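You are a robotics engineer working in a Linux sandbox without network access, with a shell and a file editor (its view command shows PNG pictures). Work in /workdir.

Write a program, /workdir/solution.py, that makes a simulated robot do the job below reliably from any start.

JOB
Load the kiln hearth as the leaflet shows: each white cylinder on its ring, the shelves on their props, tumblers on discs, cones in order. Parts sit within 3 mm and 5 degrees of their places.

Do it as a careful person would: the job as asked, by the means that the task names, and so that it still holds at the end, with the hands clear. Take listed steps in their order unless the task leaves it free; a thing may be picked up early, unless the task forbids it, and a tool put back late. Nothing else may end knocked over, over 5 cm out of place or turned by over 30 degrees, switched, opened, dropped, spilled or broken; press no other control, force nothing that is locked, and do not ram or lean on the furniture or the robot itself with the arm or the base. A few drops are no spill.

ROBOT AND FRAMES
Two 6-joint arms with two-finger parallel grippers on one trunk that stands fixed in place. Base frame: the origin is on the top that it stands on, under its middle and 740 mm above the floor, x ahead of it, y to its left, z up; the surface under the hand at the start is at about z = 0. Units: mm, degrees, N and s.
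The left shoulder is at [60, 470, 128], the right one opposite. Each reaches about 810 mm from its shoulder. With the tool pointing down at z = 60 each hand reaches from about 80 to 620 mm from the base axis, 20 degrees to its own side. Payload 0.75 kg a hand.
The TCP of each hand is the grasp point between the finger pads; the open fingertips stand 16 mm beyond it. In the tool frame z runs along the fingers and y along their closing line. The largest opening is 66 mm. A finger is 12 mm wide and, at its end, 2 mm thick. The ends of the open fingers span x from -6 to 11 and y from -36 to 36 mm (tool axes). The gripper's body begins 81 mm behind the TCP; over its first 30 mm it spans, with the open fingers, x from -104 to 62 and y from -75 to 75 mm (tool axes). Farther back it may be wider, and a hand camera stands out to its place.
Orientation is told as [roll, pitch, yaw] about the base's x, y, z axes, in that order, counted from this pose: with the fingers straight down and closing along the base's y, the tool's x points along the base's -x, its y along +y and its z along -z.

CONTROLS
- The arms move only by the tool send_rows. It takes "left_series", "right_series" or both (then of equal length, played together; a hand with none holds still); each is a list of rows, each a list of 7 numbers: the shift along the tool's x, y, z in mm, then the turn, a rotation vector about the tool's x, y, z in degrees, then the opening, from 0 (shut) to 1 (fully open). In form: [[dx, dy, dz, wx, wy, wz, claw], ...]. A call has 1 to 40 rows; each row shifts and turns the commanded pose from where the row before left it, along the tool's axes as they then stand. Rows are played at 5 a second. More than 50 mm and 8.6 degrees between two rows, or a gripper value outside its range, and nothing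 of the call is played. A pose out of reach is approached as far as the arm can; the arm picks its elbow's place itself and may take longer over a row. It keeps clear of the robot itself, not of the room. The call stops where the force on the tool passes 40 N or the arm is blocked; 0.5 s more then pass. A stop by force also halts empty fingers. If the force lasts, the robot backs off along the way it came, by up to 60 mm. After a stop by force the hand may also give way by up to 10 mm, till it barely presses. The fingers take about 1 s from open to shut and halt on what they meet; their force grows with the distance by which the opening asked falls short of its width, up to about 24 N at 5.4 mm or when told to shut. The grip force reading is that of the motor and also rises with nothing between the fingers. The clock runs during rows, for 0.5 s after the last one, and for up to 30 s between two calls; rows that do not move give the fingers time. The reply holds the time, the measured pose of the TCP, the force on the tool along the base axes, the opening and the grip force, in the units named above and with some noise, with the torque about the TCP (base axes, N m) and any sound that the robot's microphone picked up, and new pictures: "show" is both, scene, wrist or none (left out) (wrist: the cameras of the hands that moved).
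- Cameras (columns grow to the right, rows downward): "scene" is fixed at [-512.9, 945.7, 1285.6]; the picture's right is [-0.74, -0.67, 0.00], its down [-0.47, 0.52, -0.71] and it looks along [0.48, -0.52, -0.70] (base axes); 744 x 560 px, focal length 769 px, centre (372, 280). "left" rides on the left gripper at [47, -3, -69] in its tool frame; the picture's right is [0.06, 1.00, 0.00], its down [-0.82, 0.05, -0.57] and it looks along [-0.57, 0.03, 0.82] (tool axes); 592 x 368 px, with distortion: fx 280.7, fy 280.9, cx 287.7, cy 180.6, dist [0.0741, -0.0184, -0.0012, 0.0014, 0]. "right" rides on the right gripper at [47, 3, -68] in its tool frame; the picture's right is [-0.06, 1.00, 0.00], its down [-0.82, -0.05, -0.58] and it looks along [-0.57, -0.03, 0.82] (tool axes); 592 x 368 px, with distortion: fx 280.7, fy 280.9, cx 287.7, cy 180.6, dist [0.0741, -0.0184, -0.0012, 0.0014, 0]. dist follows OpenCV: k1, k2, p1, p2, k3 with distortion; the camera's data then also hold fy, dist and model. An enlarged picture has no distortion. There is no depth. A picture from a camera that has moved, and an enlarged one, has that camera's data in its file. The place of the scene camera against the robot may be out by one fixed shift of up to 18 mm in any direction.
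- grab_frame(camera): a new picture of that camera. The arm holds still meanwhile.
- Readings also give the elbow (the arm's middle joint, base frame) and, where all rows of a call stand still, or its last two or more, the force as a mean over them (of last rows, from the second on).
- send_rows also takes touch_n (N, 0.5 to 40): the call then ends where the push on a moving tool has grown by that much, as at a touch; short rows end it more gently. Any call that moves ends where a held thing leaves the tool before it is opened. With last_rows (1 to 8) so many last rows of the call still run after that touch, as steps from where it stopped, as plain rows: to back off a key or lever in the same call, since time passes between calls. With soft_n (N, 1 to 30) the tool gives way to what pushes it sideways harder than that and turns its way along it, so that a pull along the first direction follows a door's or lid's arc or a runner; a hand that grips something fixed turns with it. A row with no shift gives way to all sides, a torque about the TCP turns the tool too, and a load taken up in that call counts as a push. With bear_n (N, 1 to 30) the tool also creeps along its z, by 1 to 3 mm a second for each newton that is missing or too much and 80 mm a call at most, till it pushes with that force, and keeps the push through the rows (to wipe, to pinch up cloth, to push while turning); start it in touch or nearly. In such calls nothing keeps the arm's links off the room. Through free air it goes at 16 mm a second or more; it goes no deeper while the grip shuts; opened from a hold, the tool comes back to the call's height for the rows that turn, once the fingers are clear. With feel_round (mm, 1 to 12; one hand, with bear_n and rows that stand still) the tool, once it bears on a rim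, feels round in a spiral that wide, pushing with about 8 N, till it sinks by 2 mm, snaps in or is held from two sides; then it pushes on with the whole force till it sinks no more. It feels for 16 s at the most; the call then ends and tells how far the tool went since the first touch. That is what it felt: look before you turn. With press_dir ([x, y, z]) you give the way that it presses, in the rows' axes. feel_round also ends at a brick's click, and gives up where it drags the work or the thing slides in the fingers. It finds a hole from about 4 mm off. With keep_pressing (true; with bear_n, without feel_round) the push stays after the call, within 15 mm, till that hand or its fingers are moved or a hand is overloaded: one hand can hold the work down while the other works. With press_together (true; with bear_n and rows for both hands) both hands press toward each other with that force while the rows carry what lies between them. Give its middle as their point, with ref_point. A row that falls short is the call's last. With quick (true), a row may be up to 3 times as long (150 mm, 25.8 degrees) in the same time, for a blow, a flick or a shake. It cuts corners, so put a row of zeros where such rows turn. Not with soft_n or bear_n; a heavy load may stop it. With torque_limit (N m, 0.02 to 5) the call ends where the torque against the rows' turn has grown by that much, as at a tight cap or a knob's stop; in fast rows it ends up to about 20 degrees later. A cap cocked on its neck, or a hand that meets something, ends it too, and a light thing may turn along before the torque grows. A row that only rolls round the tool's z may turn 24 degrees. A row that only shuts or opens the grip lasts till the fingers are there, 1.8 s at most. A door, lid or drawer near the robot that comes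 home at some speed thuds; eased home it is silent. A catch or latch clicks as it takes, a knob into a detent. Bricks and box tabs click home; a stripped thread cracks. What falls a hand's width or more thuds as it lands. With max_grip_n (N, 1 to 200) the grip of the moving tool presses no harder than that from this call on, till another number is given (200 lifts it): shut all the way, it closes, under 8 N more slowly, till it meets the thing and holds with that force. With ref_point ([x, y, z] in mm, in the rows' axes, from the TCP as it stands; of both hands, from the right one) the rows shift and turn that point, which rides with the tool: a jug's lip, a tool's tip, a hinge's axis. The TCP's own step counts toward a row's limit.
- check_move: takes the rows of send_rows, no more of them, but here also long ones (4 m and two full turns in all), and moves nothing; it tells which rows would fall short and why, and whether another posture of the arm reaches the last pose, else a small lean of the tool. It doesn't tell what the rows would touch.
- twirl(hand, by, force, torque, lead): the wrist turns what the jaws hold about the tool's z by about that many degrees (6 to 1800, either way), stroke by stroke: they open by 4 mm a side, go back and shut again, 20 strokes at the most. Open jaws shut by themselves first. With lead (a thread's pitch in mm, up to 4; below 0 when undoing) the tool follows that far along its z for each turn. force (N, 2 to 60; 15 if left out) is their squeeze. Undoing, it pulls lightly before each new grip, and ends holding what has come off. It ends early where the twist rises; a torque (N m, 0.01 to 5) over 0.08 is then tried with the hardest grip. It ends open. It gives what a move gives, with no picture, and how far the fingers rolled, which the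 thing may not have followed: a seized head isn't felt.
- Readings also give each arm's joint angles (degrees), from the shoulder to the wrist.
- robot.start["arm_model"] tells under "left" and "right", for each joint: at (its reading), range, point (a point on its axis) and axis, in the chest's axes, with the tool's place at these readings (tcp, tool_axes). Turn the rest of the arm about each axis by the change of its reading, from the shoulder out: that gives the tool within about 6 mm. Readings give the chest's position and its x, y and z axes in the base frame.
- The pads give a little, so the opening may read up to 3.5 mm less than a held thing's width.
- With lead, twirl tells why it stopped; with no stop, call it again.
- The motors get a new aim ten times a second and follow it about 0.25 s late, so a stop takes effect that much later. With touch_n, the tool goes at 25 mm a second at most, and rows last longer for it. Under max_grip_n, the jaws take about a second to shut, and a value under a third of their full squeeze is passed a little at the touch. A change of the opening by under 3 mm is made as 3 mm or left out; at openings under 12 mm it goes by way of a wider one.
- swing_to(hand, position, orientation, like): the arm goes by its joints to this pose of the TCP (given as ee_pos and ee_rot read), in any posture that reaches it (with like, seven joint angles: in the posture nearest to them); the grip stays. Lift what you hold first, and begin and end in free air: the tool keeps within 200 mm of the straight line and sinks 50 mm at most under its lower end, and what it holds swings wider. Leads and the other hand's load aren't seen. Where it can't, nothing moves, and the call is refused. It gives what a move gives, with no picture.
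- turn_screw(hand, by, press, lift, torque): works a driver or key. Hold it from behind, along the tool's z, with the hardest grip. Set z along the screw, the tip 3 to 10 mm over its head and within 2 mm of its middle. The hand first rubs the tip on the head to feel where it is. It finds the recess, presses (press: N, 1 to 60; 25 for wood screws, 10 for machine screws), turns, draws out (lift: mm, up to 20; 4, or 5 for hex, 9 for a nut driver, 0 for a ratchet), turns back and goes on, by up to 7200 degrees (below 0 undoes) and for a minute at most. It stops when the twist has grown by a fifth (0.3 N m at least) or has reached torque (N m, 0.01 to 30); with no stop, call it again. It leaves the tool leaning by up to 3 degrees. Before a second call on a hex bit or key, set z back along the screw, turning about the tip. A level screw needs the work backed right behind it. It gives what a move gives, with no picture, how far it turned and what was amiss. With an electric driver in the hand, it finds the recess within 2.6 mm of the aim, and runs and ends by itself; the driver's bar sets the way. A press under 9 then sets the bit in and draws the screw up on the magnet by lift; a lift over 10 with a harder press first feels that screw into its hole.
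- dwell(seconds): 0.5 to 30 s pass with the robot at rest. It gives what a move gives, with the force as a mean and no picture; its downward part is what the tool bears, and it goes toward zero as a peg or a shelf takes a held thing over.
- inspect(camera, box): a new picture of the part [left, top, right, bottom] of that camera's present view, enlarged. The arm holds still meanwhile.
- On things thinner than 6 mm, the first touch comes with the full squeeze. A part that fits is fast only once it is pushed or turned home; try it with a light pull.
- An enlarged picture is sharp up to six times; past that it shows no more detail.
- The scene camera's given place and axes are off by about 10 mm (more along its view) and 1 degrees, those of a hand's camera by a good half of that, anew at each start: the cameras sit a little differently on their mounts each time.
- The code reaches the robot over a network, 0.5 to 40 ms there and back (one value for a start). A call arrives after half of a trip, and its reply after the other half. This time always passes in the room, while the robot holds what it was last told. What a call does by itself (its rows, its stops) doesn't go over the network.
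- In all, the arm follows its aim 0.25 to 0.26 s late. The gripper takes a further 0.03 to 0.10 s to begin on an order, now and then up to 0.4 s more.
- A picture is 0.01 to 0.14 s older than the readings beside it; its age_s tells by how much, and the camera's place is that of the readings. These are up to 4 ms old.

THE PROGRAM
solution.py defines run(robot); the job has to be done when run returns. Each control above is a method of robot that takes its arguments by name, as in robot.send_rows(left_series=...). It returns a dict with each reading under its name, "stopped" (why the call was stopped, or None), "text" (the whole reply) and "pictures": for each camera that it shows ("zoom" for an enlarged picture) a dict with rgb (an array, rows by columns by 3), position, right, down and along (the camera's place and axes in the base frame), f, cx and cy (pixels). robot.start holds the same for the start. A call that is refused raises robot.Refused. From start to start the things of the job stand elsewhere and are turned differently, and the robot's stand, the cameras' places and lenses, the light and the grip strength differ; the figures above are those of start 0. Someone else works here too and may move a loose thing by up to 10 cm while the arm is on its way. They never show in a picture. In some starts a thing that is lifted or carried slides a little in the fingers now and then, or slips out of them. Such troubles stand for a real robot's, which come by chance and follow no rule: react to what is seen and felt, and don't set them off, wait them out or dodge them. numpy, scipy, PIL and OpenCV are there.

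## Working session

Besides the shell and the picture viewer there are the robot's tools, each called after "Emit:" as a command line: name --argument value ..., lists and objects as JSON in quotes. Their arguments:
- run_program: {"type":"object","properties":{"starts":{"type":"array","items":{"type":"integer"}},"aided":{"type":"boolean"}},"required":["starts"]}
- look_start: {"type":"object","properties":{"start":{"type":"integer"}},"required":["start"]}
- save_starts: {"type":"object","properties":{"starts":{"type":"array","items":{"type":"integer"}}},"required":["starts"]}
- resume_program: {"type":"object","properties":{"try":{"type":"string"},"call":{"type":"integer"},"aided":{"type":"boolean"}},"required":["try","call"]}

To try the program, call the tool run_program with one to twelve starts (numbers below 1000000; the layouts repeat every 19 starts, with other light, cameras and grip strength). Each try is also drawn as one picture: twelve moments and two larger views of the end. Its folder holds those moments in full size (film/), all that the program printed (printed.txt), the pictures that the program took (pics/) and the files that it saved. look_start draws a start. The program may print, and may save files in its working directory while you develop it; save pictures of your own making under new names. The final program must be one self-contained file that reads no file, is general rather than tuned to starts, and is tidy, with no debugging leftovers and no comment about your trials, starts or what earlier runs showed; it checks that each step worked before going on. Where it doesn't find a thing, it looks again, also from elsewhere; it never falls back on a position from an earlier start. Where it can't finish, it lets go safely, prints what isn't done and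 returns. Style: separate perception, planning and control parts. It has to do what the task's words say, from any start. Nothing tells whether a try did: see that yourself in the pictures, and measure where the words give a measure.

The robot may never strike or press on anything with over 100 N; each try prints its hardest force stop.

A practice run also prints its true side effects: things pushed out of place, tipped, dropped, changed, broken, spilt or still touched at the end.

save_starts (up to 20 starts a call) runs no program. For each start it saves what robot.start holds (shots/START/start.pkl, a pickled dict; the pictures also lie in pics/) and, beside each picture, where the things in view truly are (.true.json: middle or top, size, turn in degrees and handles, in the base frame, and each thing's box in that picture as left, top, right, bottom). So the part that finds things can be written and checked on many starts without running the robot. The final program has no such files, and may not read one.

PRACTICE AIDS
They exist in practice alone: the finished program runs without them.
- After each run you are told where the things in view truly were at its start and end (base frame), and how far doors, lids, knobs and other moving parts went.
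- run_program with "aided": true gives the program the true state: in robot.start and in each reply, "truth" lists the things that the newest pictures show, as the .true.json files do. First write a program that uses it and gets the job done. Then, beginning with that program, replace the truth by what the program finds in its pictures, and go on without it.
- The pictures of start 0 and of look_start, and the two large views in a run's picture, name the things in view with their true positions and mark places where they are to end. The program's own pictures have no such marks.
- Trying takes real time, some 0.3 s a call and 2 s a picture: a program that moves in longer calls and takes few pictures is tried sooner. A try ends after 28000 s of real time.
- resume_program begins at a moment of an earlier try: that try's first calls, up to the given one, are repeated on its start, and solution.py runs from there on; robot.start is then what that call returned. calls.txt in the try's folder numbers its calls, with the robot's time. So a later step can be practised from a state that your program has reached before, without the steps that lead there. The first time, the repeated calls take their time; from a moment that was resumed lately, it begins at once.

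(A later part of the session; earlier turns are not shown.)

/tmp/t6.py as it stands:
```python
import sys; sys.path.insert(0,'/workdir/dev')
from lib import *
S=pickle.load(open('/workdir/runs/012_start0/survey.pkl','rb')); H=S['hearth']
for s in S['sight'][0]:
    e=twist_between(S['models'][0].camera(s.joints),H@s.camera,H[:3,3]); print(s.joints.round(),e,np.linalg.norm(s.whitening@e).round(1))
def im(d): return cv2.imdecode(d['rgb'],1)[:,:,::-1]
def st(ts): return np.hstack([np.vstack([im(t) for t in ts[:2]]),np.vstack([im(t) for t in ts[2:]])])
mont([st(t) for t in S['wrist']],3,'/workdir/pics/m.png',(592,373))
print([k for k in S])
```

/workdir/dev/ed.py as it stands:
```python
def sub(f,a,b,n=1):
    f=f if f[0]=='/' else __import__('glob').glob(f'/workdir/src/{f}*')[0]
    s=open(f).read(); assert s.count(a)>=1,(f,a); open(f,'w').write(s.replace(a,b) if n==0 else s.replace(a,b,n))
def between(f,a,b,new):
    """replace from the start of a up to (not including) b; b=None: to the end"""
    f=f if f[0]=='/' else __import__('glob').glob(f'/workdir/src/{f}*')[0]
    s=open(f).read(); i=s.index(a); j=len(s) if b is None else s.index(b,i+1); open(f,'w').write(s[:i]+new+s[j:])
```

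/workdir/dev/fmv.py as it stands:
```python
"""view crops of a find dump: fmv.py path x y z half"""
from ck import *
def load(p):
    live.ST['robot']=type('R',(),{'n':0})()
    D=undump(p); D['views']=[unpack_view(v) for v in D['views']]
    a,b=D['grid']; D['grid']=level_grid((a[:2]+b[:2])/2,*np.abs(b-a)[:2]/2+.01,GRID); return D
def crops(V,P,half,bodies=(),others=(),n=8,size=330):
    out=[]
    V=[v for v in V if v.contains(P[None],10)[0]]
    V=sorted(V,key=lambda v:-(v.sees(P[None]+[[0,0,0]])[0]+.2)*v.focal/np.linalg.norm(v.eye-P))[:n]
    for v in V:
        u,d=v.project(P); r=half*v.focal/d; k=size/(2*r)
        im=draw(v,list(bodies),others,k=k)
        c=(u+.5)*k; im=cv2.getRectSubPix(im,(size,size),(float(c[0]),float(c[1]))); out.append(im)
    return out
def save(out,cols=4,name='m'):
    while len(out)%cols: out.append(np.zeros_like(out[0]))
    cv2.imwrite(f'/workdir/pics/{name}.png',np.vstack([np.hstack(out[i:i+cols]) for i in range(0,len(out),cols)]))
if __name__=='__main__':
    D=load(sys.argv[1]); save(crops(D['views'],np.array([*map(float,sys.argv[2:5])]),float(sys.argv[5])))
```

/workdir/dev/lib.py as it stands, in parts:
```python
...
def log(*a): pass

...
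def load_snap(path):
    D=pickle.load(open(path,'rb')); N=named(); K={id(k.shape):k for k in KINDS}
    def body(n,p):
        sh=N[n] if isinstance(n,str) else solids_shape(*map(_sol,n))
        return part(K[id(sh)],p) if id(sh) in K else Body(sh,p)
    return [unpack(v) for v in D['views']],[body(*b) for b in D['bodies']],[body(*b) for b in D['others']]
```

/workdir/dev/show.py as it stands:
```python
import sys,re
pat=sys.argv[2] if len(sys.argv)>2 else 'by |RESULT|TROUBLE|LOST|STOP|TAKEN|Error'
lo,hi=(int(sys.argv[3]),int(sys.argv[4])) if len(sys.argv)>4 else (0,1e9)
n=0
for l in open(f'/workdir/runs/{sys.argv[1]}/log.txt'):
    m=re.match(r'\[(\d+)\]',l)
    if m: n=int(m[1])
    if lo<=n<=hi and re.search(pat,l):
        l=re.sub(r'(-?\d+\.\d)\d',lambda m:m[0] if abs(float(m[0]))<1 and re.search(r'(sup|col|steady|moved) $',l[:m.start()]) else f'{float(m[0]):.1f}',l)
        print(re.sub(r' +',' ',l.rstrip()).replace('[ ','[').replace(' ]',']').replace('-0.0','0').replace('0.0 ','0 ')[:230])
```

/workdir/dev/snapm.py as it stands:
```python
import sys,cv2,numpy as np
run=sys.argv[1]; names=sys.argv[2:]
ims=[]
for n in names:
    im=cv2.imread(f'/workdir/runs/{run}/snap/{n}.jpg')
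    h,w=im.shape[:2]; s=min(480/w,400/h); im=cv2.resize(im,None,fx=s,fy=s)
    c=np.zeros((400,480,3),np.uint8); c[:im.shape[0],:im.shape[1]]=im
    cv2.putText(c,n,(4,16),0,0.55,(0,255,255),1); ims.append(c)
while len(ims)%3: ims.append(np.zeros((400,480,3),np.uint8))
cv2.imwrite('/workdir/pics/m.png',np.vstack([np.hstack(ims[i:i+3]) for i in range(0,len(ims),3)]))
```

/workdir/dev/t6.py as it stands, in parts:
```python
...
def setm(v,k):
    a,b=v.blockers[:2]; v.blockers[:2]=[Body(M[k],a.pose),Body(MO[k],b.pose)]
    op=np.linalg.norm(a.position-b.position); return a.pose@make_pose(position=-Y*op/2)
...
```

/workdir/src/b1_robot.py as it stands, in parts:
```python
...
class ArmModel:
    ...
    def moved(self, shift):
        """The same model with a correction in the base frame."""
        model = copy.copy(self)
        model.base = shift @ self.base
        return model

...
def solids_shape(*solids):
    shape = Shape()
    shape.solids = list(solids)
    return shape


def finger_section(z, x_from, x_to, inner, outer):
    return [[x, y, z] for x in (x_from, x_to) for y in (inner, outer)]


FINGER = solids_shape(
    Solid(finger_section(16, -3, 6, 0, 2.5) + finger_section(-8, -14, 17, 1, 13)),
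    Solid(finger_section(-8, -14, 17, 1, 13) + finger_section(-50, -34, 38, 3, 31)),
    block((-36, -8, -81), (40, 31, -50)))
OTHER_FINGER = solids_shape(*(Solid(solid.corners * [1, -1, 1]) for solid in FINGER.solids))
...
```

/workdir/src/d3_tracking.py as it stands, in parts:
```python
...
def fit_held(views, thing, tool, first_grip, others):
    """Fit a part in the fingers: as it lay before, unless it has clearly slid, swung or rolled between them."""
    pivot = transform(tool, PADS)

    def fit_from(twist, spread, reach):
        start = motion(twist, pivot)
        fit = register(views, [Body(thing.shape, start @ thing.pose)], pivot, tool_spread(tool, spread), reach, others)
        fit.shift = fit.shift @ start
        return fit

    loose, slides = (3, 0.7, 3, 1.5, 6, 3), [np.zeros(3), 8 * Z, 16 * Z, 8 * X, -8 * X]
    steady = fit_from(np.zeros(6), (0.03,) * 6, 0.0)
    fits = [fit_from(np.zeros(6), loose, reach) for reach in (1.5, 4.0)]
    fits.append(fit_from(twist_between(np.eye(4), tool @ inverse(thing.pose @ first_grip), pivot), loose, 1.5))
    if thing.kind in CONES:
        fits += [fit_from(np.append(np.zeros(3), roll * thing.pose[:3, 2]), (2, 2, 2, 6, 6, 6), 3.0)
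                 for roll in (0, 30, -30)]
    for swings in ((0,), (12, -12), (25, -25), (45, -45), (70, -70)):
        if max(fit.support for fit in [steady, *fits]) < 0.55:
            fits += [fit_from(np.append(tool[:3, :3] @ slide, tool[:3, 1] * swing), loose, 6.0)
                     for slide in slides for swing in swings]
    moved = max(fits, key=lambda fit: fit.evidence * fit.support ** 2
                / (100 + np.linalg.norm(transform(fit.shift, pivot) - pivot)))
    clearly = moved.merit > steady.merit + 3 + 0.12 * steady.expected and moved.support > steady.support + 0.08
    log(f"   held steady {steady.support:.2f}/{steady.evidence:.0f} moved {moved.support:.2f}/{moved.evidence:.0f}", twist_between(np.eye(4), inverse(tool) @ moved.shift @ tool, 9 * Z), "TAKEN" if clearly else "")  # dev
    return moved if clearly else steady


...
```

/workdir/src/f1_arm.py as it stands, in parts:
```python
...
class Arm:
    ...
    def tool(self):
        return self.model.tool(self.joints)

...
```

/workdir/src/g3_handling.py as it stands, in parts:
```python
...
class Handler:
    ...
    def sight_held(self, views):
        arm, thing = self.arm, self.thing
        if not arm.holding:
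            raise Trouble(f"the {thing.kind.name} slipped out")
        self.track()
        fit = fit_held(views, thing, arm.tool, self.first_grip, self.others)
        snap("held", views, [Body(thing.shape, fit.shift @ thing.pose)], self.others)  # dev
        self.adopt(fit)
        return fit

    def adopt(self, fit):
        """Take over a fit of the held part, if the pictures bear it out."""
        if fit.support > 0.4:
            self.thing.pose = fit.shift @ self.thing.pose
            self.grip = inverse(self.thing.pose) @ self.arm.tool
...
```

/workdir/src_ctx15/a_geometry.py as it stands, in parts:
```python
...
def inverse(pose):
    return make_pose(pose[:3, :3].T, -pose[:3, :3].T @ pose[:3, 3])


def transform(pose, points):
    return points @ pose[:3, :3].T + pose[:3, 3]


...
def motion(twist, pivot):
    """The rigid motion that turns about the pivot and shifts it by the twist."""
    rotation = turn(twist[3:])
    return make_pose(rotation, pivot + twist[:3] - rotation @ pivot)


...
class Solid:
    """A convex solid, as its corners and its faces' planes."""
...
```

```bash
cd /workdir/dev; python - <<'EOF'
from ed import *
sub('b1','''def finger_section(z, x_from, x_to, inner, outer):
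    return [[x, y, z] for x in (x_from, x_to) for y in (inner, outer)]


FINGER = solids_shape(
    Solid(finger_section(16, -3, 6, 0, 2.5) + finger_section(-8, -14, 17, 1, 13)),
    Solid(finger_section(-8, -14, 17, 1, 13) + finger_section(-50, -34, 38, 3, 31)),
''','''def finger_section(z, x_from, x_to, inner, flare, outer):
    """Corners of a cut through a finger, whose inner face flares towards the camera's side."""
    return [[x_from, inner, z], [x_to, inner + flare, z], [x_from, outer, z], [x_to, outer, z]]


FINGER = solids_shape(
    Solid(finger_section(16, -3, 6, 0, 0, 2.5) + finger_section(-8, -14, 17, 1.5, 3, 13)),
    Solid(finger_section(-8, -14, 17, 1.5, 3, 13) + finger_section(-50, -34, 38, 2, 9, 31)),
''')
EOF
grep -n "finger_section\|FINGER\b" ../src/*.py | grep -v "^../src/b1"; du -sh ../runs; df -h /workdir | tail -1; ls ../runs | head -3
cat > t7.py <<'EOF'
from t6 import *
# replay the large in-hand moves that were taken
for r in sorted(glob.glob('/workdir/runs/0[345]*')):
    if not os.path.exists(r+'/log.txt'): continue
    for l in open(r+'/log.txt'):
        m=re.match(r'\[(\d+)\]\s+held steady (\S+) moved (\S+) \[(.*)\] TAKEN',l)
        if not m: continue
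        tw=np.array(m[4].split(),float); f=f'{r}/snap/{int(m[1]):04d}_held.pkl'
        if (np.linalg.norm(tw[:3])<4 and np.linalg.norm(tw[3:])<10) or not os.path.exists(f): continue
        try: V,B,O=load_snap(f)
        except Exception as e: continue
        t=B[0]; tool=setm(V[0],'hyb')
        sh=tool@motion(tw,9*Z)@inverse(tool); after=t.pose; t.pose=inverse(sh)@after
        out=[]; lib.log=lambda *a: out.append(a)
        fit=fit_held(V,t,tool,inverse(t.pose)@tool,O)
        print(r[-12:],m[1],t.kind.name[:12].ljust(12),m[2],m[3],tw.round(0),'|',out[0][0][14:],out[0][1].round(0),out[0][2],flush=True)
EOF
time python t7.py | sed 's/  */ /g; s/\. / /g; s/\.\]/]/g'
```

```text
../src/e2_grasps.py:38:        for shape, growths, own in ((FINGER, FINGER_GROWTHS, beside), (PALM, PALM_GROWTHS, points)):
../src/e2_grasps.py:69:FINGER_POINTS = spread_points(FINGER, (5, 10, 20), FINGER_GROWTHS)
../src/e2_grasps.py:116:            tool[2, 3] += max(0.0, floor - transform(tool, FINGER.solids[0].corners)[:, 2].min())
25G	../runs
/dev/vda        252G   29G   53G  36% /
002_start1
003_start16
004_start16
/031_start74 404 prop 0.46/30 0.94/60 [-2 -0 4 0 0 -0] | 0.46/29 moved 0.94/60 [-2 -0 4 0 0 0] TAKEN
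/031_start75 452 prop 0.20/25 0.82/104 [ 0 0 -0 13 -0 1] | 0.23/24 moved 0.81/88 [ 0 0 -0 13 -0 1] TAKEN
/033_start86 814 blue tumbler 0.13/11 0.71/59 [-2 -0 4 -0 4 -0] | 0.12/11 moved 0.73/67 [-2 -0 4 -0 4 -0] TAKEN
/033_start86 975 yellow cone 0.17/10 0.57/40 [ 0 -0 14 -1 26 2] | 0.20/16 moved 0.54/42 [-1 -0 0 -1 -0 2] TAKEN
/033_start86 1003 yellow cone 0.45/43 0.66/60 [-4 -0 3 0 11 1] | 0.47/48 moved 0.69/68 [-4 -0 4 1 11 1] TAKEN
/033_start86 1069 yellow cone 0.21/18 0.85/75 [-2 1 4 10 3 10] | 0.20/18 moved 0.85/79 [-2 1 4 10 3 10] TAKEN
/033_start94 386 prop 0.19/25 0.84/112 [ 1 2 0 14 -0 -0] | 0.21/25 moved 0.84/101 [ 1 2 0 14 -0 -0] TAKEN
034_start100 1033 pink cone 0.54/33 0.85/59 [ 6 -0 -1 0 1 1] | 0.46/33 moved 0.76/58 [ 4 -0 0 -0 -2 1] TAKEN
034_start113 1093 purple cone 0.58/25 0.86/39 [ 1 -2 0 18 1 -26] | 0.41/10 moved 0.88/22 [ 0 0 8 1 -1 -0] TAKEN
034_start113 1107 purple cone 0.55/27 0.83/40 [ 0 2 -0 -14 -2 20] | 0.24/6 moved 0.50/13 [ -1 0 -0 -16 -3 26] TAKEN
035_start113 282 prop 0.28/21 0.90/74 [-2 0 5 0 1 -0] | 0.28/21 moved 0.90/74 [-2 0 5 0 1 -0] TAKEN
036_start133 304 prop 0.37/24 0.96/61 [-3 -0 5 -0 2 -0] | 0.38/24 moved 0.96/61 [-3 -0 5 -0 2 -0] TAKEN
036_start133 948 tile 0.13/5 0.83/32 [-4 0 12 -1 -0 -0] | 0.14/9 moved 0.86/41 [-5 0 12 -0 -0 0] TAKEN
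037_start154 299 prop 0.21/20 0.91/90 [-1 -0 4 -0 3 0] | 0.22/21 moved 0.91/90 [-1 -0 4 -0 3 0] TAKEN
037_start160 431 shelf 0.04/2 0.76/44 [-1 -0 5 0 1 0] | 0.04/2 moved 0.72/44 [-1 -0 5 0 1 0] TAKEN
037_start160 730 tile 0.14/8 0.67/42 [ 0 -0 6 -0 3 -0] | 0.18/14 moved 0.67/54 [-0 -0 6 -0 2 -0] TAKEN
038_start210 1246 shelf 0.32/17 0.58/34 [-3 -1 4 1 0 0] | 0.31/17 moved 0.59/34 [-2 -1 4 1 0 0] TAKEN
038_start210 1255 shelf 0.07/4 0.57/32 [-7 -0 0 2 -0 0] | 0.07/4 moved 0.58/33 [-7 -0 0 2 0 0] TAKEN
038_start210 1261 shelf 0.31/17 0.84/46 [16 -1 0 -2 0 0] | 0.31/18 moved 0.84/46 [16 -1 0 -1 0 0] TAKEN
038_start210 1711 shelf 0.31/16 0.79/44 [10 -1 3 -0 -0 -0] | 0.31/17 moved 0.80/44 [10 -1 3 -0 -0 -0] TAKEN
038_start210 1720 shelf 0.26/14 0.59/34 [-14 -0 0 1 -0 0] | 0.26/14 moved 0.57/32 [-8 -0 0 1 -0 0] TAKEN
038_start210 1874 shelf 0.59/32 0.91/49 [ 7 -0 -0 -1 0 0] | 0.59/32 moved 0.92/49 [ 7 -0 -0 -1 0 0] TAKEN
038_start213 364 prop 0.07/4 0.56/35 [-15 0 20 -2 -22 1] | 0.08/5 moved 0.83/53 [-10 0 27 -0 -1 -0] TAKEN
038_start213 1294 wide cylinde 0.07/8 0.73/86 [-2 -0 -1 -1 34 1] | 0.07/8 moved 0.73/87 [-2 -0 -1 -1 34 1] TAKEN
038_start216 881 disc 0.21/16 0.95/70 [ 0 -0 5 -0 2 0] | 0.21/16 moved 0.94/71 [ 0 -0 6 -0 2 0] TAKEN
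045_start213 1102 wide cylinde 0.18/25 0.54/66 [ -0 -1 -5 -5 -12 1] | 0.18/26 moved 0.57/75 [ -0 -1 -5 -5 -12 1] TAKEN
045_start213 1208 wide cylinde 0.09/11 0.67/95 [-2 -0 -0 -1 40 0] | 0.10/12 moved 0.67/97 [-2 -0 -0 -1 40 -0] TAKEN
046_start213 736 shelf 0.07/4 0.87/47 [-3 -0 3 0 -1 0] | 0.07/4 moved 0.87/47 [-3 -0 3 0 -1 0] TAKEN
046_start213 1109 wide cylinde 0.05/6 0.72/86 [-3 -0 -2 0 38 -1] | 0.06/7 moved 0.72/87 [-3 -0 -2 0 38 -0] TAKEN
046_start213 1162 shelf 0.13/14 0.86/101 [-13 -0 3 -0 2 -0] | 0.13/14 moved 0.87/101 [-13 0 3 0 2 0] TAKEN
049_start216 1191 plaque 0.13/21 0.86/133 [-1 -0 4 0 1 1] | 0.13/21 moved 0.86/143 [-1 -0 4 0 1 1] TAKEN
050_start215 848 shelf 0.10/6 0.80/49 [ 6 -1 1 -0 0 -0] | 0.12/8 moved 0.79/50 [ 0 -1 -1 0 0 -0] TAKEN
051_start316 371 prop 0.33/32 0.90/89 [-2 0 5 -0 2 -0] | 0.32/32 moved 0.90/89 [-2 0 5 -0 2 -0] TAKEN
051_start316 731 blue tumbler 0.11/9 0.68/51 [-2 -0 4 -0 2 -0] | 0.11/10 moved 0.69/57 [-2 -0 4 -0 2 -0] TAKEN
051_start324 441 prop 0.36/23 0.96/61 [-2 0 4 -0 -1 -0] | 0.37/23 moved 0.96/61 [-2 0 4 -0 -1 -0] TAKEN
051_start328 593 shelf 0.48/23 0.86/51 [-1 2 5 -1 -1 0] | 0.46/23 moved 0.85/51 [-1 2 5 -1 -1 0] TAKEN
051_start328 1044 pink cone 0.65/18 0.93/24 [ 4 0 -6 0 0 1] | 0.65/18 moved 0.92/25 [ 4 0 -6 0 0 1] TAKEN
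051_start338 564 prop 0.63/39 0.90/52 [ 3 -0 3 0 -0 1] | 0.64/39 moved 0.90/52 [ 3 -0 3 0 -0 1] TAKEN
052_start333 366 prop 0.20/22 0.87/98 [-0 1 0 14 -0 1] | 0.20/22 moved 0.86/98 [-0 1 0 14 -0 1] TAKEN
052_start355 1218 yellow cone 0.19/0 0.96/5 [ 0 0 16 0 -1 0] | 0.70/28 moved 0.94/38 [ 1 0 -2 0 -1 -1] TAKEN
052_start355 1234 yellow cone 0.22/7 0.57/14 [ 1 -1 0 8 -4 -25] | 0.19/9 moved 0.74/24 [ 2 -0 9 0 -3 -0] TAKEN
real	0m4.872s
user	0m4.777s
sys	0m0.131s
```

```bash
cd /workdir/dev; python - <<'EOF'
from ed import *
sub('d3','''    moved = max(fits, key=lambda fit: fit.evidence * fit.support ** 2
                / (100 + np.linalg.norm(transform(fit.shift, pivot) - pivot)))
    clearly = moved.merit > steady.merit + 3 + 0.12 * steady.expected and moved.support > steady.support + 0.08
''','''    moved = max(fits, key=lambda fit: fit.evidence * fit.support ** 2 / (100 + slide_of(fit)))
    clearly = (moved.merit > steady.merit + 3 + 0.12 * steady.expected + 0.3 * slide_of(moved)
               and moved.support > steady.support + 0.08)
''')
sub('d3','''        return fit

    loose, slides =''','''        return fit

    def slide_of(fit):
        return np.linalg.norm(transform(fit.shift, pivot) - pivot)

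    loose, slides =''')
EOF
cd ..; python dev/show.py 052_start355 'by |RESULT|TROUBLE|LOST|STOP|Error|NOTE|FAULT|found|search' 1249 2400 | cut -c1-170; cat src/g2_survey.py
```

```text
[1249] TROUBLE the yellow cone is not where it should be
[1251] LOST the yellow cone is not where it should be
[1629] NOTE no transfer
[1793] NOTE no transfer
[1957] NOTE no transfer
[2049] found yellow cone [386.8 6.2 72.7] tilt 27 sup 0.68 col 0.84
[2049] yellow cone: blue tumbler at [424.6 -119.8 160.] by right tilt 10 skew 0 cost 2.0 final False to [440. -280. 35.]
[2076] blue tumbler: blue tumbler at [440.3 -280.4 35.] by right tilt 10 skew 0 cost 1.2 final True to [424.6 -119.4 160.]
[2094] TROUBLE forced drop
[2095] LOST the blue tumbler slipped out
[2110] found blue tumbler [436.3 -282.6 35.2] tilt 0 sup 0.92 col 0.68
[2122] blue tumbler: blue tumbler at [436.3 -282.6 35.] by right tilt 10 skew 0 cost 2.0 final True to [424.6 -119.3 160.]
[2128] TROUBLE the blue tumbler is not where it should be
[2129] LOST the blue tumbler is not where it should be
[2144] found blue tumbler [362.9 -307.5 35.3] tilt 0 sup 0.90 col 0.86
[2156] blue tumbler: blue tumbler at [362.9 -307.5 35.] by right tilt 20 skew 0 cost 2.4 final True to [424.6 -119.3 160.]
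[2193] RESULT blue tumbler 0.7 mm 0 deg
[2193] yellow cone: blue tumbler at [425.2 -119.3 160.] by right tilt 20 skew 0 cost 2.6 final False to [440. -280. 35.]
 if now()>ST.get('cap',2100) or len(job.planner.failures)-ST.get('fails0',0)>ST.get('fails',12): raise RuntimeError('dev cap')
RuntimeError: dev cap


# ======================================================================================================
# Control: moving the cameras to calibrate them and to find the things
# ======================================================================================================

SURVEY_ROUNDS = [[(200, 480), (200, 250), (350, 340), (500, 250), (520, 480)],
                 [(330, 600), (90, 330), (130, 100), (370, 60), (350, 350), (620, 330), (620, 600)],
                 [(180, 560), (60, 220), (240, 150), (260, 400), (440, 200), (450, 450), (650, 450)]]


class Surveyor:
    def __init__(self, cell):
        self.cell, self.world = cell, cell.world
        self.random, self.searches = np.random.default_rng(0), 0

    def sight_from_scene(self):
        """Find the hearth with the scene camera; while the arms hide it, they are parked in other ways."""
        cell = self.cell
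        for rank in range(len(PARKS)):
            for arm in cell.arms:
                cell.park(arm, rank=rank)
            pose, support = find_hearth(cell.scene.tiles(1)[0])
            hearth = Body(HEARTH, pose)
            sighting = support > 0.3 and sight_hearth(cell.scene.view(hearth.corners, 1.3), hearth)
            if sighting:
                return flat_pose(*pose[:2, 3], 0, yaw_of(pose)), sighting
        raise Trouble("the hearth was not found")

    def sight_from_arm(self, arm, sightings):
        """Look at the hearth from many postures, and refine the arms' models with each look."""
        cell, hearth, seen = self.cell, self.world.hearth, sightings[arm]
        for count in (10, 6, 6):
            target = hearth.position + Z * HEARTH_TOP
            for posture in calibration_postures(arm.model, target, arm.joints, cell.obstacles(arm), count, self.random):
                with contextlib.suppress(Trouble):
                    cell.go(arm, posture)
                sighting = sight_hearth(cell.cameras[arm].view(hearth.corners, 1.1 if len(seen) > 2 else 1.7), hearth)
                if sighting:
                    sighting.joints = arm.joints
                    seen.append(sighting)
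                    models, hearth.pose = calibrate([a.model for a in sightings], list(sightings.values()), hearth.pose)
                    for each, model in zip(sightings, models):
                        each.model = model
            log(arm.hand, "sightings", len(seen), np.array([np.linalg.norm(twist_between(arm.model.camera(s.joints), hearth.pose @ s.camera, hearth.position)[:3]) for s in seen]))  # dev
            if len(seen) >= 8:
                return cell.park(arm)
        raise Trouble(f"the {arm.hand} hand's camera does not see the hearth")

    def calibrate(self):
        """Calibrate the arms and the cameras on the hearth; anew if the hearth was moved meanwhile."""
        cell = self.cell
        for arm in cell.arms:
            arm.anchor()
        pose, sighting = self.sight_from_scene()
        for _ in range(3):
            self.world.hearth, before = Body(HEARTH, pose), sighting
            sightings = {arm: [] for arm in cell.arms}
            with contextlib.suppress(Trouble):
                for arm in cell.arms:
                    self.sight_from_arm(arm, sightings)
            pose, sighting = self.sight_from_scene()
            moved = twist_between(inverse(before.camera), inverse(sighting.camera))
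            log("hearth in scene moved", moved)  # dev
            stayed = np.linalg.norm(moved[:2]) < 2 and np.linalg.norm(moved[3:]) < 1
            if stayed and min(map(len, sightings.values())) >= 8:
                cell.scene.pose = place_scene_camera(cell.scene, sighting, self.world.hearth)
                return
        raise Trouble("the cameras could not be calibrated")

    def look_from_above(self, arm, target, distance, shuffle, slants=(10, 25, 35)):
        """Views of a spot from a near posture; or, with some shuffle (degrees), from one that is less near."""
        cell = self.cell
        postures = viewpoints(arm.model, target, (distance,), slants)
        ways = travel(arm.joints, postures) + self.random.uniform(0, shuffle, len(postures))
        postures = postures[np.argsort(ways)[:80]]
        postures = postures[arm_clearance(arm.model, postures, WIDEST, cell.obstacles(arm)) >= 40]
        cell.make_way(arm)
        for posture in postures[:20:7]:
            with contextlib.suppress(Trouble):
                arm.asked_opening = WIDEST
                cell.go(arm, posture)
                return cell.cameras[arm].tiles(2)
        return []

    def scene_views(self, centres, half):
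        """Views of squares round some centres; of those that a parked arm hides, also with that arm swung aside."""
        cell = self.cell
        squares = [np.vstack([level_grid(centre, half, half, half / 4) + z * Z for z in (0, 70)]) for centre in centres]
        views = [cell.scene.view(square, 1.0) for square in squares]
        for arm in cell.arms:
            unseen = [square[hidden(arm.model, arm.joints, square, cell.scene.pose[:3, 3])] for square in squares]
            again = [square for square, points in zip(squares, unseen) if len(points) > 0.2 * len(square)]
            if again:
                cell.park(arm, [np.vstack(unseen)])
                views += [cell.scene.view(square, 1.0) for square in again]
                cell.park(arm)
        return views

    def survey_views(self, spots, shuffle):
        """For each camera, views of the whole worktop."""
        cell, views = self.cell, {}
        for arm in cell.arms:
            targets = at_height(np.multiply(spots, [1, arm.side]), 20)
            views[cell.cameras[arm]] = [view for target in targets
                                        for view in self.look_from_above(arm, target, 380, shuffle)]
            cell.park(arm)
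        views[cell.scene] = self.scene_views(itertools.product((140, 370, 600), np.arange(-2, 3) * 250), 120)
        return views

    def find_missing(self, views, grid):
        """Add the missing parts that the views show to the world; unsure ones within the grid are looked for anew."""
        world = self.world
        for thing in world.unsure:
            if np.abs(grid - thing.position)[:, :2].max(1).min() < GRID:
                world.forget(thing)
        known = world.bodies(*world.clutter)
        if len(world.parts) > 5: dump_search('find', views, world, grid=grid[[0, -1]])  # dev
        found = find_parts(views, world.missing, world.hints, grid, world.supports, known) if world.missing else []
        for c in found: log(f"  found {c.part.kind.name} {c.part.position} tilt {angle_between(c.part.pose[:3, 2], Z):.0f} sup {c.fit.support:.2f} col {c.colour:.2f}")  # dev
        for candidate in found:
            world.add(replace(candidate.part, pose=seated(candidate.part), sure=candidate.plain))

    def survey(self):
        """Find the table, the fixtures, the parts and whatever else lies about."""
        world, by_camera = self.world, self.survey_views(SURVEY_ROUNDS[0], 0)
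        for camera, views in by_camera.items():
            camera.neutral = balance_colours(views)
        views = sum(by_camera.values(), [])
        offsets = [(BOARDS[1], 280 * Y), (BOARDS[-1], -280 * Y), (LEAFLET, 160 * X), (TABLETOP, -20 * X)]
        wanted = [(shape, world.hearth.position + offset) for shape, offset in offsets]
        found = find_fixtures(views, wanted, world.hearth)
        log("fixtures", *[f"{b.position[:2]} {yaw_of(b.pose):.1f} {f.support:.2f};" for b, f in found], "hearth", world.hearth.position)  # dev
        *world.boards, leaflet, world.table = [body for body, _ in found]
        world.fixtures = [leaflet]
        self.find_missing(views, level_grid(*WORKTOP, GRID))
        world.clutter = find_clutter(views, world.bodies(), world.table)
        world.fixtures.append(Body(WALLS, world.table.pose))
        self.search_everywhere(bool(world.unsure))

    def search(self, near):
        """Look for the missing parts round a spot, from two sides; and everywhere, if they aren't plainly there."""
        cell, world = self.cell, self.world
        arm = min(cell.arms, key=lambda each: np.linalg.norm(each.tool[:3, 3] - near))
        target = near * [1, 1, 0] + 30 * Z
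        views = [view for shuffle in (0, 150) for view in self.look_from_above(arm, target, 340, shuffle)]
        cell.park(arm)
        views += self.scene_views(rectangle(160, 160, *near[:2]), 90)
        others = world.unsure
        self.find_missing(views, level_grid(near[:2], 170, 170, GRID))
        self.search_everywhere(len(world.unsure) > len(others))

    def search_everywhere(self, in_doubt=False):
        """If in doubt, or while parts are missing, look over the whole worktop again, each time from elsewhere."""
        world, unsure = self.world, self.world.unsure
        for needed in (in_doubt, False):
            if needed or world.missing:
                self.searches += 1
                spots, shuffle = SURVEY_ROUNDS[self.searches % len(SURVEY_ROUNDS)], 60 * (self.searches // 2)
                self.find_missing(sum(self.survey_views(spots, shuffle).values(), []), level_grid(*WORKTOP, GRID))
        for thing in unsure:
            if thing.kind in world.missing and not any(overlap(thing, other) for other in world.parts):
                world.add(thing)

    def views_of_load(self, shuffle):
        """Slanting views from both hands, lined up with the load and then, more truly, with its footing alone."""
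        world, views = self.world, []
        middle = np.mean([body.position for body in world.load], axis=0)
        for arm in self.cell.arms:
            own = self.look_from_above(arm, middle, 300, shuffle, (40, 50))
            for bodies, spread, reach in ((world.load, 3.0, 5.0), (world.footing, 1.5, 1.8)):
                line_up(own, bodies, middle, np.repeat([spread, spread / 3], 3), reach, world.bodies(*bodies))
            views += own
            self.cell.park(arm)
        return views

    def follow_hearth(self):
        """Find the hearth anew; its load has gone along with it."""
        world, cell = self.world, self.cell
        for arm in cell.arms:
            cell.park(arm)
        pose, _ = find_hearth(cell.scene.tiles(1)[0])
        shift = flat_pose(*pose[:2, 3], 0, yaw_of(pose)) @ inverse(world.hearth.pose)
        views, pivot = [cell.scene.view(transform(shift, world.hearth.corners), 1.6)], world.hearth.position
        fits = [register(views, world.load, pivot, (150, 150, 0.1, 0.02, 0.02, 30), reach, start=start)
                for start, reach in ((shift, 4.0), (np.eye(4), 4.0), (np.eye(4), 20.0))]
        shift = max(fits, key=lambda fit: fit.merit).shift
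        for body in world.load:
            body.pose = shift @ body.pose

    def review(self, limits):
        """Look the load over. A part that two looks show to be gone or beyond its limit no longer counts as loaded."""
        world, faults = self.world, dict(self.world.loaded)
        for shuffle in (0, 120):
            if faults:
                views = self.views_of_load(shuffle)
                snap("review", views, world.load)  # dev
                errors = {slot: measure_loaded(views, world, slot) for slot in PLAN if slot in faults}
                faults = {slot: error for slot, error in errors.items() if error > limits[slot]}
        for slot, error in faults.items():
            log("FAULT", slot.name, f"{error:.2f}")  # dev
            (world.unload if error < np.inf else world.forget)(world.loaded[slot])
        if np.inf in faults.values():
            self.search(world.hearth.position)
```

```bash
cd /workdir; ls runs/052_start355/fm; python dev/fmv.py /workdir/runs/052_start355/fm/$(ls runs/052_start355/fm | grep -E '^12[6-9]' | head -1) 387 6 73 60; sed -n 1,145p src/d3_tracking.py
```

```text
1131_find.pkl
1269_find.pkl
1361_find.pkl
1433_find.pkl
1537_find.pkl
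1629_find.pkl
1701_find.pkl
1793_find.pkl
1885_find.pkl
1957_find.pkl
2049_find.pkl
2110_find.pkl
2144_find.pkl
214_find.pkl
821_find.pkl
975_find.pkl


# ======================================================================================================
# Perception: what is known of the table, and keeping it up to date
# ======================================================================================================

UNSURVEYED = Body(solids_shape(block((-100, -900, 0), (900, 900, 110)), block((500, -350, 0), (900, 350, 330)),
                               block((660, -900, 0), (900, 900, 1200)), block((-600, -900, 0), (900, -582, 1200))),
                  np.eye(4))


def nearest_symmetry(kind, pose, other):
    """Of the poses that look the same as the first, the one that is turned least from the other."""
    poses = pose @ kind.symmetries
    best = poses[np.einsum("kij,ij->k", poses[:, :3, :3], other[:3, :3]).argmax()]
    return best if kind.turns else best @ flat_pose(0, 0, 0, yaw_of(inverse(best) @ other))


def seated(thing, slight=2.2):
    """A resting part's pose, rid of the slight tilt and the slight gap to a level that only measuring gave it."""
    pose, axis = thing.pose, thing.pose[:3, 2] * np.sign(thing.pose[2, 2])
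    if angle_between(axis, Z) < (6.0 if thing.kind is SHELF else slight):
        pose = motion(np.append(np.zeros(3), unit(cross(axis, Z)) * angle_between(axis, Z)), thing.position) @ pose
    gap = min(LEVELS[thing.kind] - transform(pose, thing.shape.corners)[:, 2].min(), key=abs)
    return shifted(pose, gap * Z) if abs(gap) < 4.6 else pose


def misplacement(thing, target):
    """How far a part is from a pose: in mm and in degrees."""
    twist = twist_between(nearest_symmetry(thing.kind, target, thing.pose), thing.pose)
    return np.linalg.norm(twist[:3]), np.linalg.norm(twist[3:])


class World:
    """The fixtures, the parts whose places are known, and which of those are loaded."""

    def __init__(self):
        self.hearth = self.table = None
        self.boards, self.fixtures, self.clutter = [], [UNSURVEYED], []
        self.parts, self.loaded, self.forgotten = [], {}, []
        self.trimmings = Counter()

    def bodies(self, *without):
        things = [*STAND, *self.fixtures, *self.clutter, *self.boards, self.hearth, *self.parts]
        return [body for body in things if body is not None and body not in without]

    @property
    def load(self):
        """The hearth, and the loaded parts whose bases are loaded too."""
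        return [self.hearth, *(thing for slot, thing in self.loaded.items() if self.loaded.keys() >= {*slot.bases})]

    @property
    def footing(self):
        """The hearth, and the loaded parts that stand right on it."""
        return [self.hearth, *(thing for slot, thing in self.loaded.items() if not slot.bases)]

    @property
    def loose(self):
        return [thing for thing in self.parts if thing not in self.loaded.values()]

    @property
    def unsure(self):
        return [thing for thing in self.loose if not thing.sure]

    @property
    def supports(self):
        return [*self.boards, *(body for body in self.load if body.shape in (HEARTH, SHELF.shape))]

    @property
    def missing(self):
        counts = {kind: count - sum(thing.kind is kind for thing in self.parts) for kind, count in COUNTS.items()}
        return {kind: count for kind, count in counts.items() if count}

    @property
    def hints(self):
        """The missing parts, as they were last seen."""
        return [thing for thing in self.forgotten[-8:] if thing.kind in self.missing]

    def on_table(self, points):
        """Which points lie over the table, well within its edges."""
        return np.all(np.abs(transform(inverse(self.table.pose), points)[..., :2]) < TABLE_SIZE / 2 - 25, axis=-1)

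    def riders(self, thing):
        """The loaded parts that stay in a part while it is set right."""
        return [other for other in self.loaded.values() if thing.kind is PLAQUE and other.kind in CONES]

    def places(self, slot):
        """A slot's pose on the hearth, and on the part that it rests on as that truly lies; a socket has only that."""
        on_hearth = self.hearth.pose @ slot.pose
        if len(slot.bases) != 1 or slot.bases[0] not in self.loaded:
            return on_hearth, on_hearth
        base = slot.bases[0]
        on_base = nearest_symmetry(base.kind, self.loaded[base].pose, on_hearth) @ inverse(base.pose) @ slot.pose
        return on_base if slot.depth else on_hearth, on_base

    def target(self, slot):
        return blend(*self.places(slot), 0.5)

    def error(self, slot, thing):
        """The largest share of the tolerance by which a part, or a socket in it, is off a place of the slot."""
        errors = [misplacement(thing, place) / TOLERANCE for place in self.places(slot)]
        if slot.kind in CONES and angle_between(thing.pose[:3, 2], Z) < 0.1:
            return np.max(errors) / 2.5   # upright on its socket's floor, it has less play than the cameras can tell
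        if slot.kind is PLAQUE:
            sockets = np.outer(SOCKETS, Y)
            offsets = transform(thing.pose, sockets) - transform(self.hearth.pose @ slot.pose, sockets)
            errors += [[(np.linalg.norm(offsets, axis=1).max() + SOCKET_PLAY) / TOLERANCE[0], 0]]
        return np.max(errors)

    def trim_clutter(self, kind):
        """Take in the generous outlines of clutter near the loose parts of a kind; returns whether there was any."""
        near = [body for body in self.clutter if self.trimmings[body] < 3
                and any(body.distance(thing.corners).min() < 90 for thing in self.loose if thing.kind is kind)]
        for body in near:
            solid = body.shape.solids[0]
            shares = np.maximum(1 - 10 / np.ptp(solid.corners, axis=0), 0.3)
            body.shape = solids_shape(Solid(solid.centre + shares * (solid.corners - solid.centre)))
        self.trimmings.update(near)
        return bool(near)

    def add(self, thing):
        """Note a part, which may have been taken for clutter so far."""
        self.parts.append(thing)
        self.clutter = [body for body in self.clutter if thing.distance(body.shape.solids[0].centre[None])[0] > 10]

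    def count_loaded(self, slot, thing):
        self.loaded[slot] = thing
        if slot.kind in CONES:
            thing.pose = nearest_symmetry(thing.kind, self.target(slot), thing.pose)

    def unload(self, thing):
        self.loaded = {slot: other for slot, other in self.loaded.items() if other is not thing}

    def forget(self, thing):
        self.unload(thing)
        self.parts.remove(thing)
        self.forgotten.append(thing)


def tool_spread(tool, spread):
    """The covariance of a twist whose standard deviations are given along a tool's axes."""
    axes = np.kron(np.eye(2), tool[:3, :3])
    return axes @ np.diag(np.square(spread)) @ axes.T
```

View /workdir/pics/m.png

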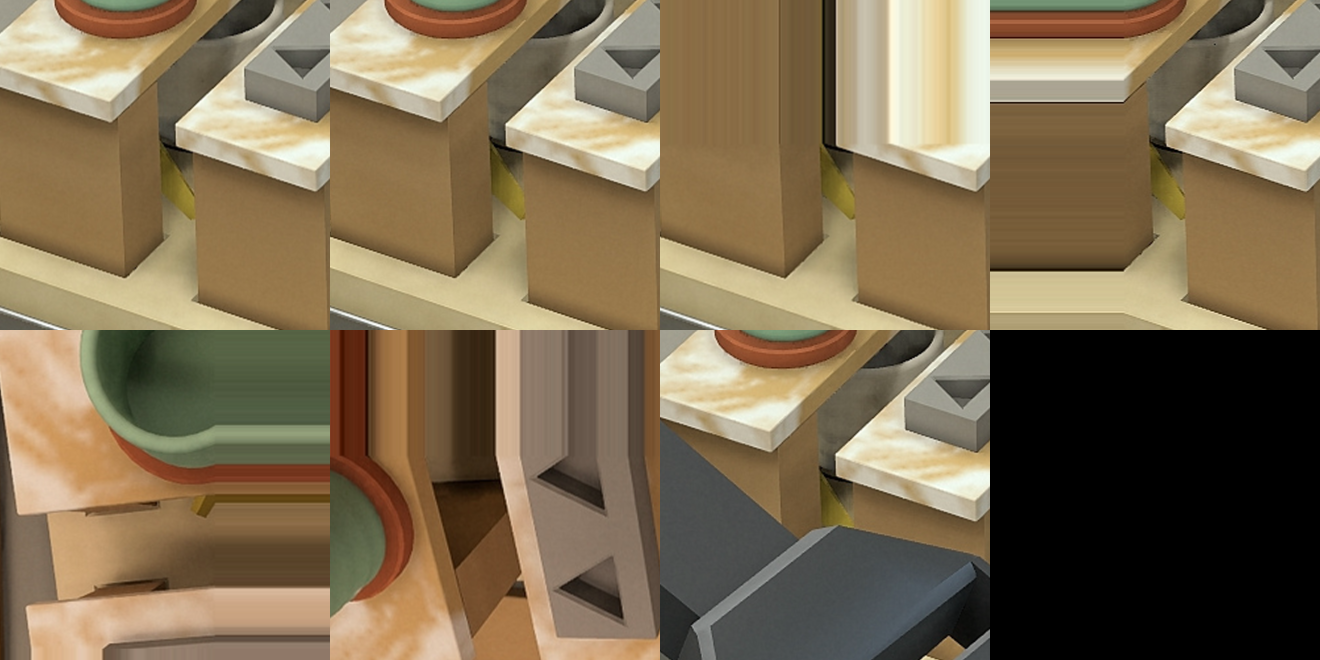

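```bash
cd /workdir; ls runs/052_start355/ck | sort -n | tail -8 | tr '\n' ' '; python dev/show.py 052_start342 'by |RESULT|TROUBLE|LOST|STOP|Error|NOTE|FAULT|found|search|DROP' 1190 2400 | cut -c1-150; ls runs/052_start342/fm | sort -n | tail -12 | tr '\n' ' '
```

```text
1096.pkl 1131.pkl 1180.pkl 1445.pkl 2076.pkl 2122.pkl 2156.pkl 2193.pkl [1196] RESULT pink cone 0.2 mm 0.3 deg
[1196] purple cone: purple cone at [641.3 -263.2 30.] by right tilt 40 skew 0 cost 5.7 final True to [326.7 56.6 161.1]
[1210] FORCED DROP purple cone [644.1 -269.1 68.8]
[1211] TROUBLE forced drop
[1212] LOST the purple cone slipped out
[1227] found purple cone [638.1 -228.1 3.] tilt 93 sup 0.82 col 0.94
[1227] purple cone: purple cone at [638.1 -228.1 3.8] by right tilt 30 skew 0 cost 24.2 final False to [696.3 -252.2 3.8]
[1244] TROUBLE the purple cone was pushed aside
[1245] LOST the purple cone was pushed aside
[1260] found purple cone [675.9 -229.6 1.7] tilt 93 sup 0.82 col 0.96
[1260] purple cone: purple cone at [675.9 -229.6 3.9] by right tilt 49 skew 0 cost 99.0 final False to [460. -230. 12.6]
[1262] TROUBLE there is no room for that grasp on the purple cone
[1263] purple cone: purple cone at [674.3 -229.3 4.1] by right tilt 49 skew -7 cost 103.0 final False to [460. -230. 12.6]
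[1273] TROUBLE the fingers did not close squarely on the purple cone
[1274] purple cone: purple cone at [674.7 -228.8 4.0] by right tilt 45 skew 0 cost 27.2 final False to [714.4 -245.3 4.0]
[1276] TROUBLE the purple cone is not where it should be
[1277] LOST the purple cone is not where it should be
[1292] found purple cone [669.9 -201.2 2.7] tilt 93 sup 0.86 col 0.94
[1292] purple cone: purple cone at [669.9 -201.2 3.7] by right tilt 45 skew 0 cost 38.3 final False to [697.9 -268.7 3.7]
[1314] TROUBLE the purple cone was pushed aside
[1315] LOST the purple cone was pushed aside
[1330] found purple cone [669.5 -201.6 3.5] tilt 93 sup 0.79 col 0.94
[1330] purple cone: purple cone at [669.5 -201.6 3.9] by right tilt 45 skew 0 cost 33.3 final False to [693.6 -259.8 3.9]
[1348] TROUBLE the purple cone was pushed aside
[1349] LOST the purple cone was pushed aside
[1364] found purple cone [670.6 -202.6 3.3] tilt 93 sup 0.78 col 0.94
[1364] purple cone: purple cone at [670.6 -202.6 3.7] by right tilt 45 skew 0 cost 38.9 final False to [694.8 -260.9 3.7]
[1383] TROUBLE the purple cone was pushed aside
[1384] LOST the purple cone was pushed aside
[1399] found purple cone [670.5 -202.6 3.5] tilt 93 sup 0.78 col 0.95
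[1399] purple cone: purple cone at [670.5 -202.6 3.8] by right tilt 45 skew 0 cost 37.9 final False to [694.6 -260.8 3.8]
[1416] TROUBLE the purple cone was pushed aside
[1417] LOST the purple cone was pushed aside
[1432] found purple cone [670 -202.6 4.5] tilt 92 sup 0.79 col 0.94
[1432] purple cone: purple cone at [670 -202.6 4.0] by right tilt 45 skew 0 cost 37.5 final False to [694.1 -260.8 4.0]
[1451] TROUBLE the purple cone was pushed aside
[1452] LOST the purple cone was pushed aside
[1467] found purple cone [671.4 -203.8 4.9] tilt 93 sup 0.79 col 0.94
[1467] purple cone: purple cone at [671.4 -203.8 3.9] by right tilt 45 skew 0 cost 35.2 final False to [695.5 -262.0 3.9]
[1487] TROUBLE the purple cone was pushed aside
[1488] LOST the purple cone was pushed aside
[1503] found purple cone [671.9 -203.6 4.0] tilt 92 sup 0.78 col 0.95
[1503] purple cone: purple cone at [671.9 -203.6 4.1] by right tilt 45 skew 0 cost 38.3 final False to [699.8 -271.1 4.1]
[1521] TROUBLE the purple cone was pushed aside
[1522] LOST the purple cone was pushed aside
[1537] found purple cone [674.0 -204.6 3.9] tilt 93 sup 0.79 col 0.94
[1537] purple cone: purple cone at [674.0 -204.6 3.9] by right tilt 45 skew 0 cost 35.2 final False to [698.1 -262.8 3.9]
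[1558] TROUBLE the purple cone was pushed aside
[1559] LOST the purple cone was pushed aside
[1574] found purple cone [674.3 -204.5 3.6] tilt 94 sup 0.78 col 0.94
[1574] purple cone: purple cone at [674.3 -204.5 3.9] by right tilt 45 skew 0 cost 35.1 final False to [698.4 -262.7 3.9]
[1593] TROUBLE the purple cone was pushed aside
[1594] LOST the purple cone was pushed aside
[1609] found purple cone [674.8 -204.8 2.9] tilt 93 sup 0.78 col 0.94
[1609] purple cone: purple cone at [674.8 -204.8 3.8] by right tilt 45 skew 0 cost 47.2 final False to [698.9 -263.0 3.8]
[1628] TROUBLE the purple cone was pushed aside
[1629] LOST the purple cone was pushed aside
[1644] found purple cone [674.3 -204.8 4.4] tilt 93 sup 0.77 col 0.94
 if now()>ST.get('cap',2100) or len(job.planner.failures)-ST.get('fails0',0)>ST.get('fails',12): raise RuntimeError('dev cap')
RuntimeError: dev cap
1260_find.pkl 1292_find.pkl 1330_find.pkl 1364_find.pkl 1399_find.pkl 1432_find.pkl 1467_find.pkl 1503_find.pkl 1537_find.pkl 1574_find.pkl 1609_find.pkl 1644_find.pkl 
```

```bash
cd /workdir; python dev/show.py 052_start342 '.' 1330 1348 | cut -c1-150; python dev/snapm.py 052_start342 $(ls runs/052_start342/snap | grep -E '^(123[0-9]|127[0-9]|133[0-9])_sight0.jpg' | sed 's/.jpg//' | head -9)
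```

```text
[1330] found purple cone [669.5 -201.6 3.5] tilt 93 sup 0.79 col 0.94
[1330] CHECKPOINT t=1559 cpu=203 mem=624
[1330] purple cone: purple cone at [669.5 -201.6 3.9] by right tilt 45 skew 0 cost 33.3 final False to [693.6 -259.8 3.9]
[1332] sight [-0.8 1.0 0 0.3 -0.6 0.3] sup 0.92 ev 21
[1334] sight [0.3 0.3 0 0.1 -0.2 -0.] sup 0.90 ev 16
[1336] settled after 2 [-0.1 0 -1.4 0.2 0.1 -0.1]
[1338] sight [0.3 0.2 0 0 -0.1 0.1] sup 0.78 ev 20
[1339] settled after 1 [0.2 -0.5 -0.8 -0.2 0 0.1]
[1340] at grasp [0.7 0.2 0.4 0.3 0 -0.3]
[1341] pushing [1.1 -0.2 1.2] [-3.9 -0.9 -1.2]
[1342] pushing [0.2 -0.9 -0.3] [-7.6 -2.1 -1.4]
[1343] pushing [0.2 -1.1 -1.3] [-7. -1.2 -2.]
[1344] pushing [1.1 -0.4 1.8] [2.1 -0.1 0.7]
[1345] pushing [0.4 -1.4 -0.4] [1.9 1. -1.3]
[1346] pushing [0.1 -0.8 -1.1] [-1.4 1.1 -0.7]
[1347] pushing [0.1 -0.9 -1.3] [-0.8 0.6 -1.3]
[1348] TROUBLE the purple cone was pushed aside
```

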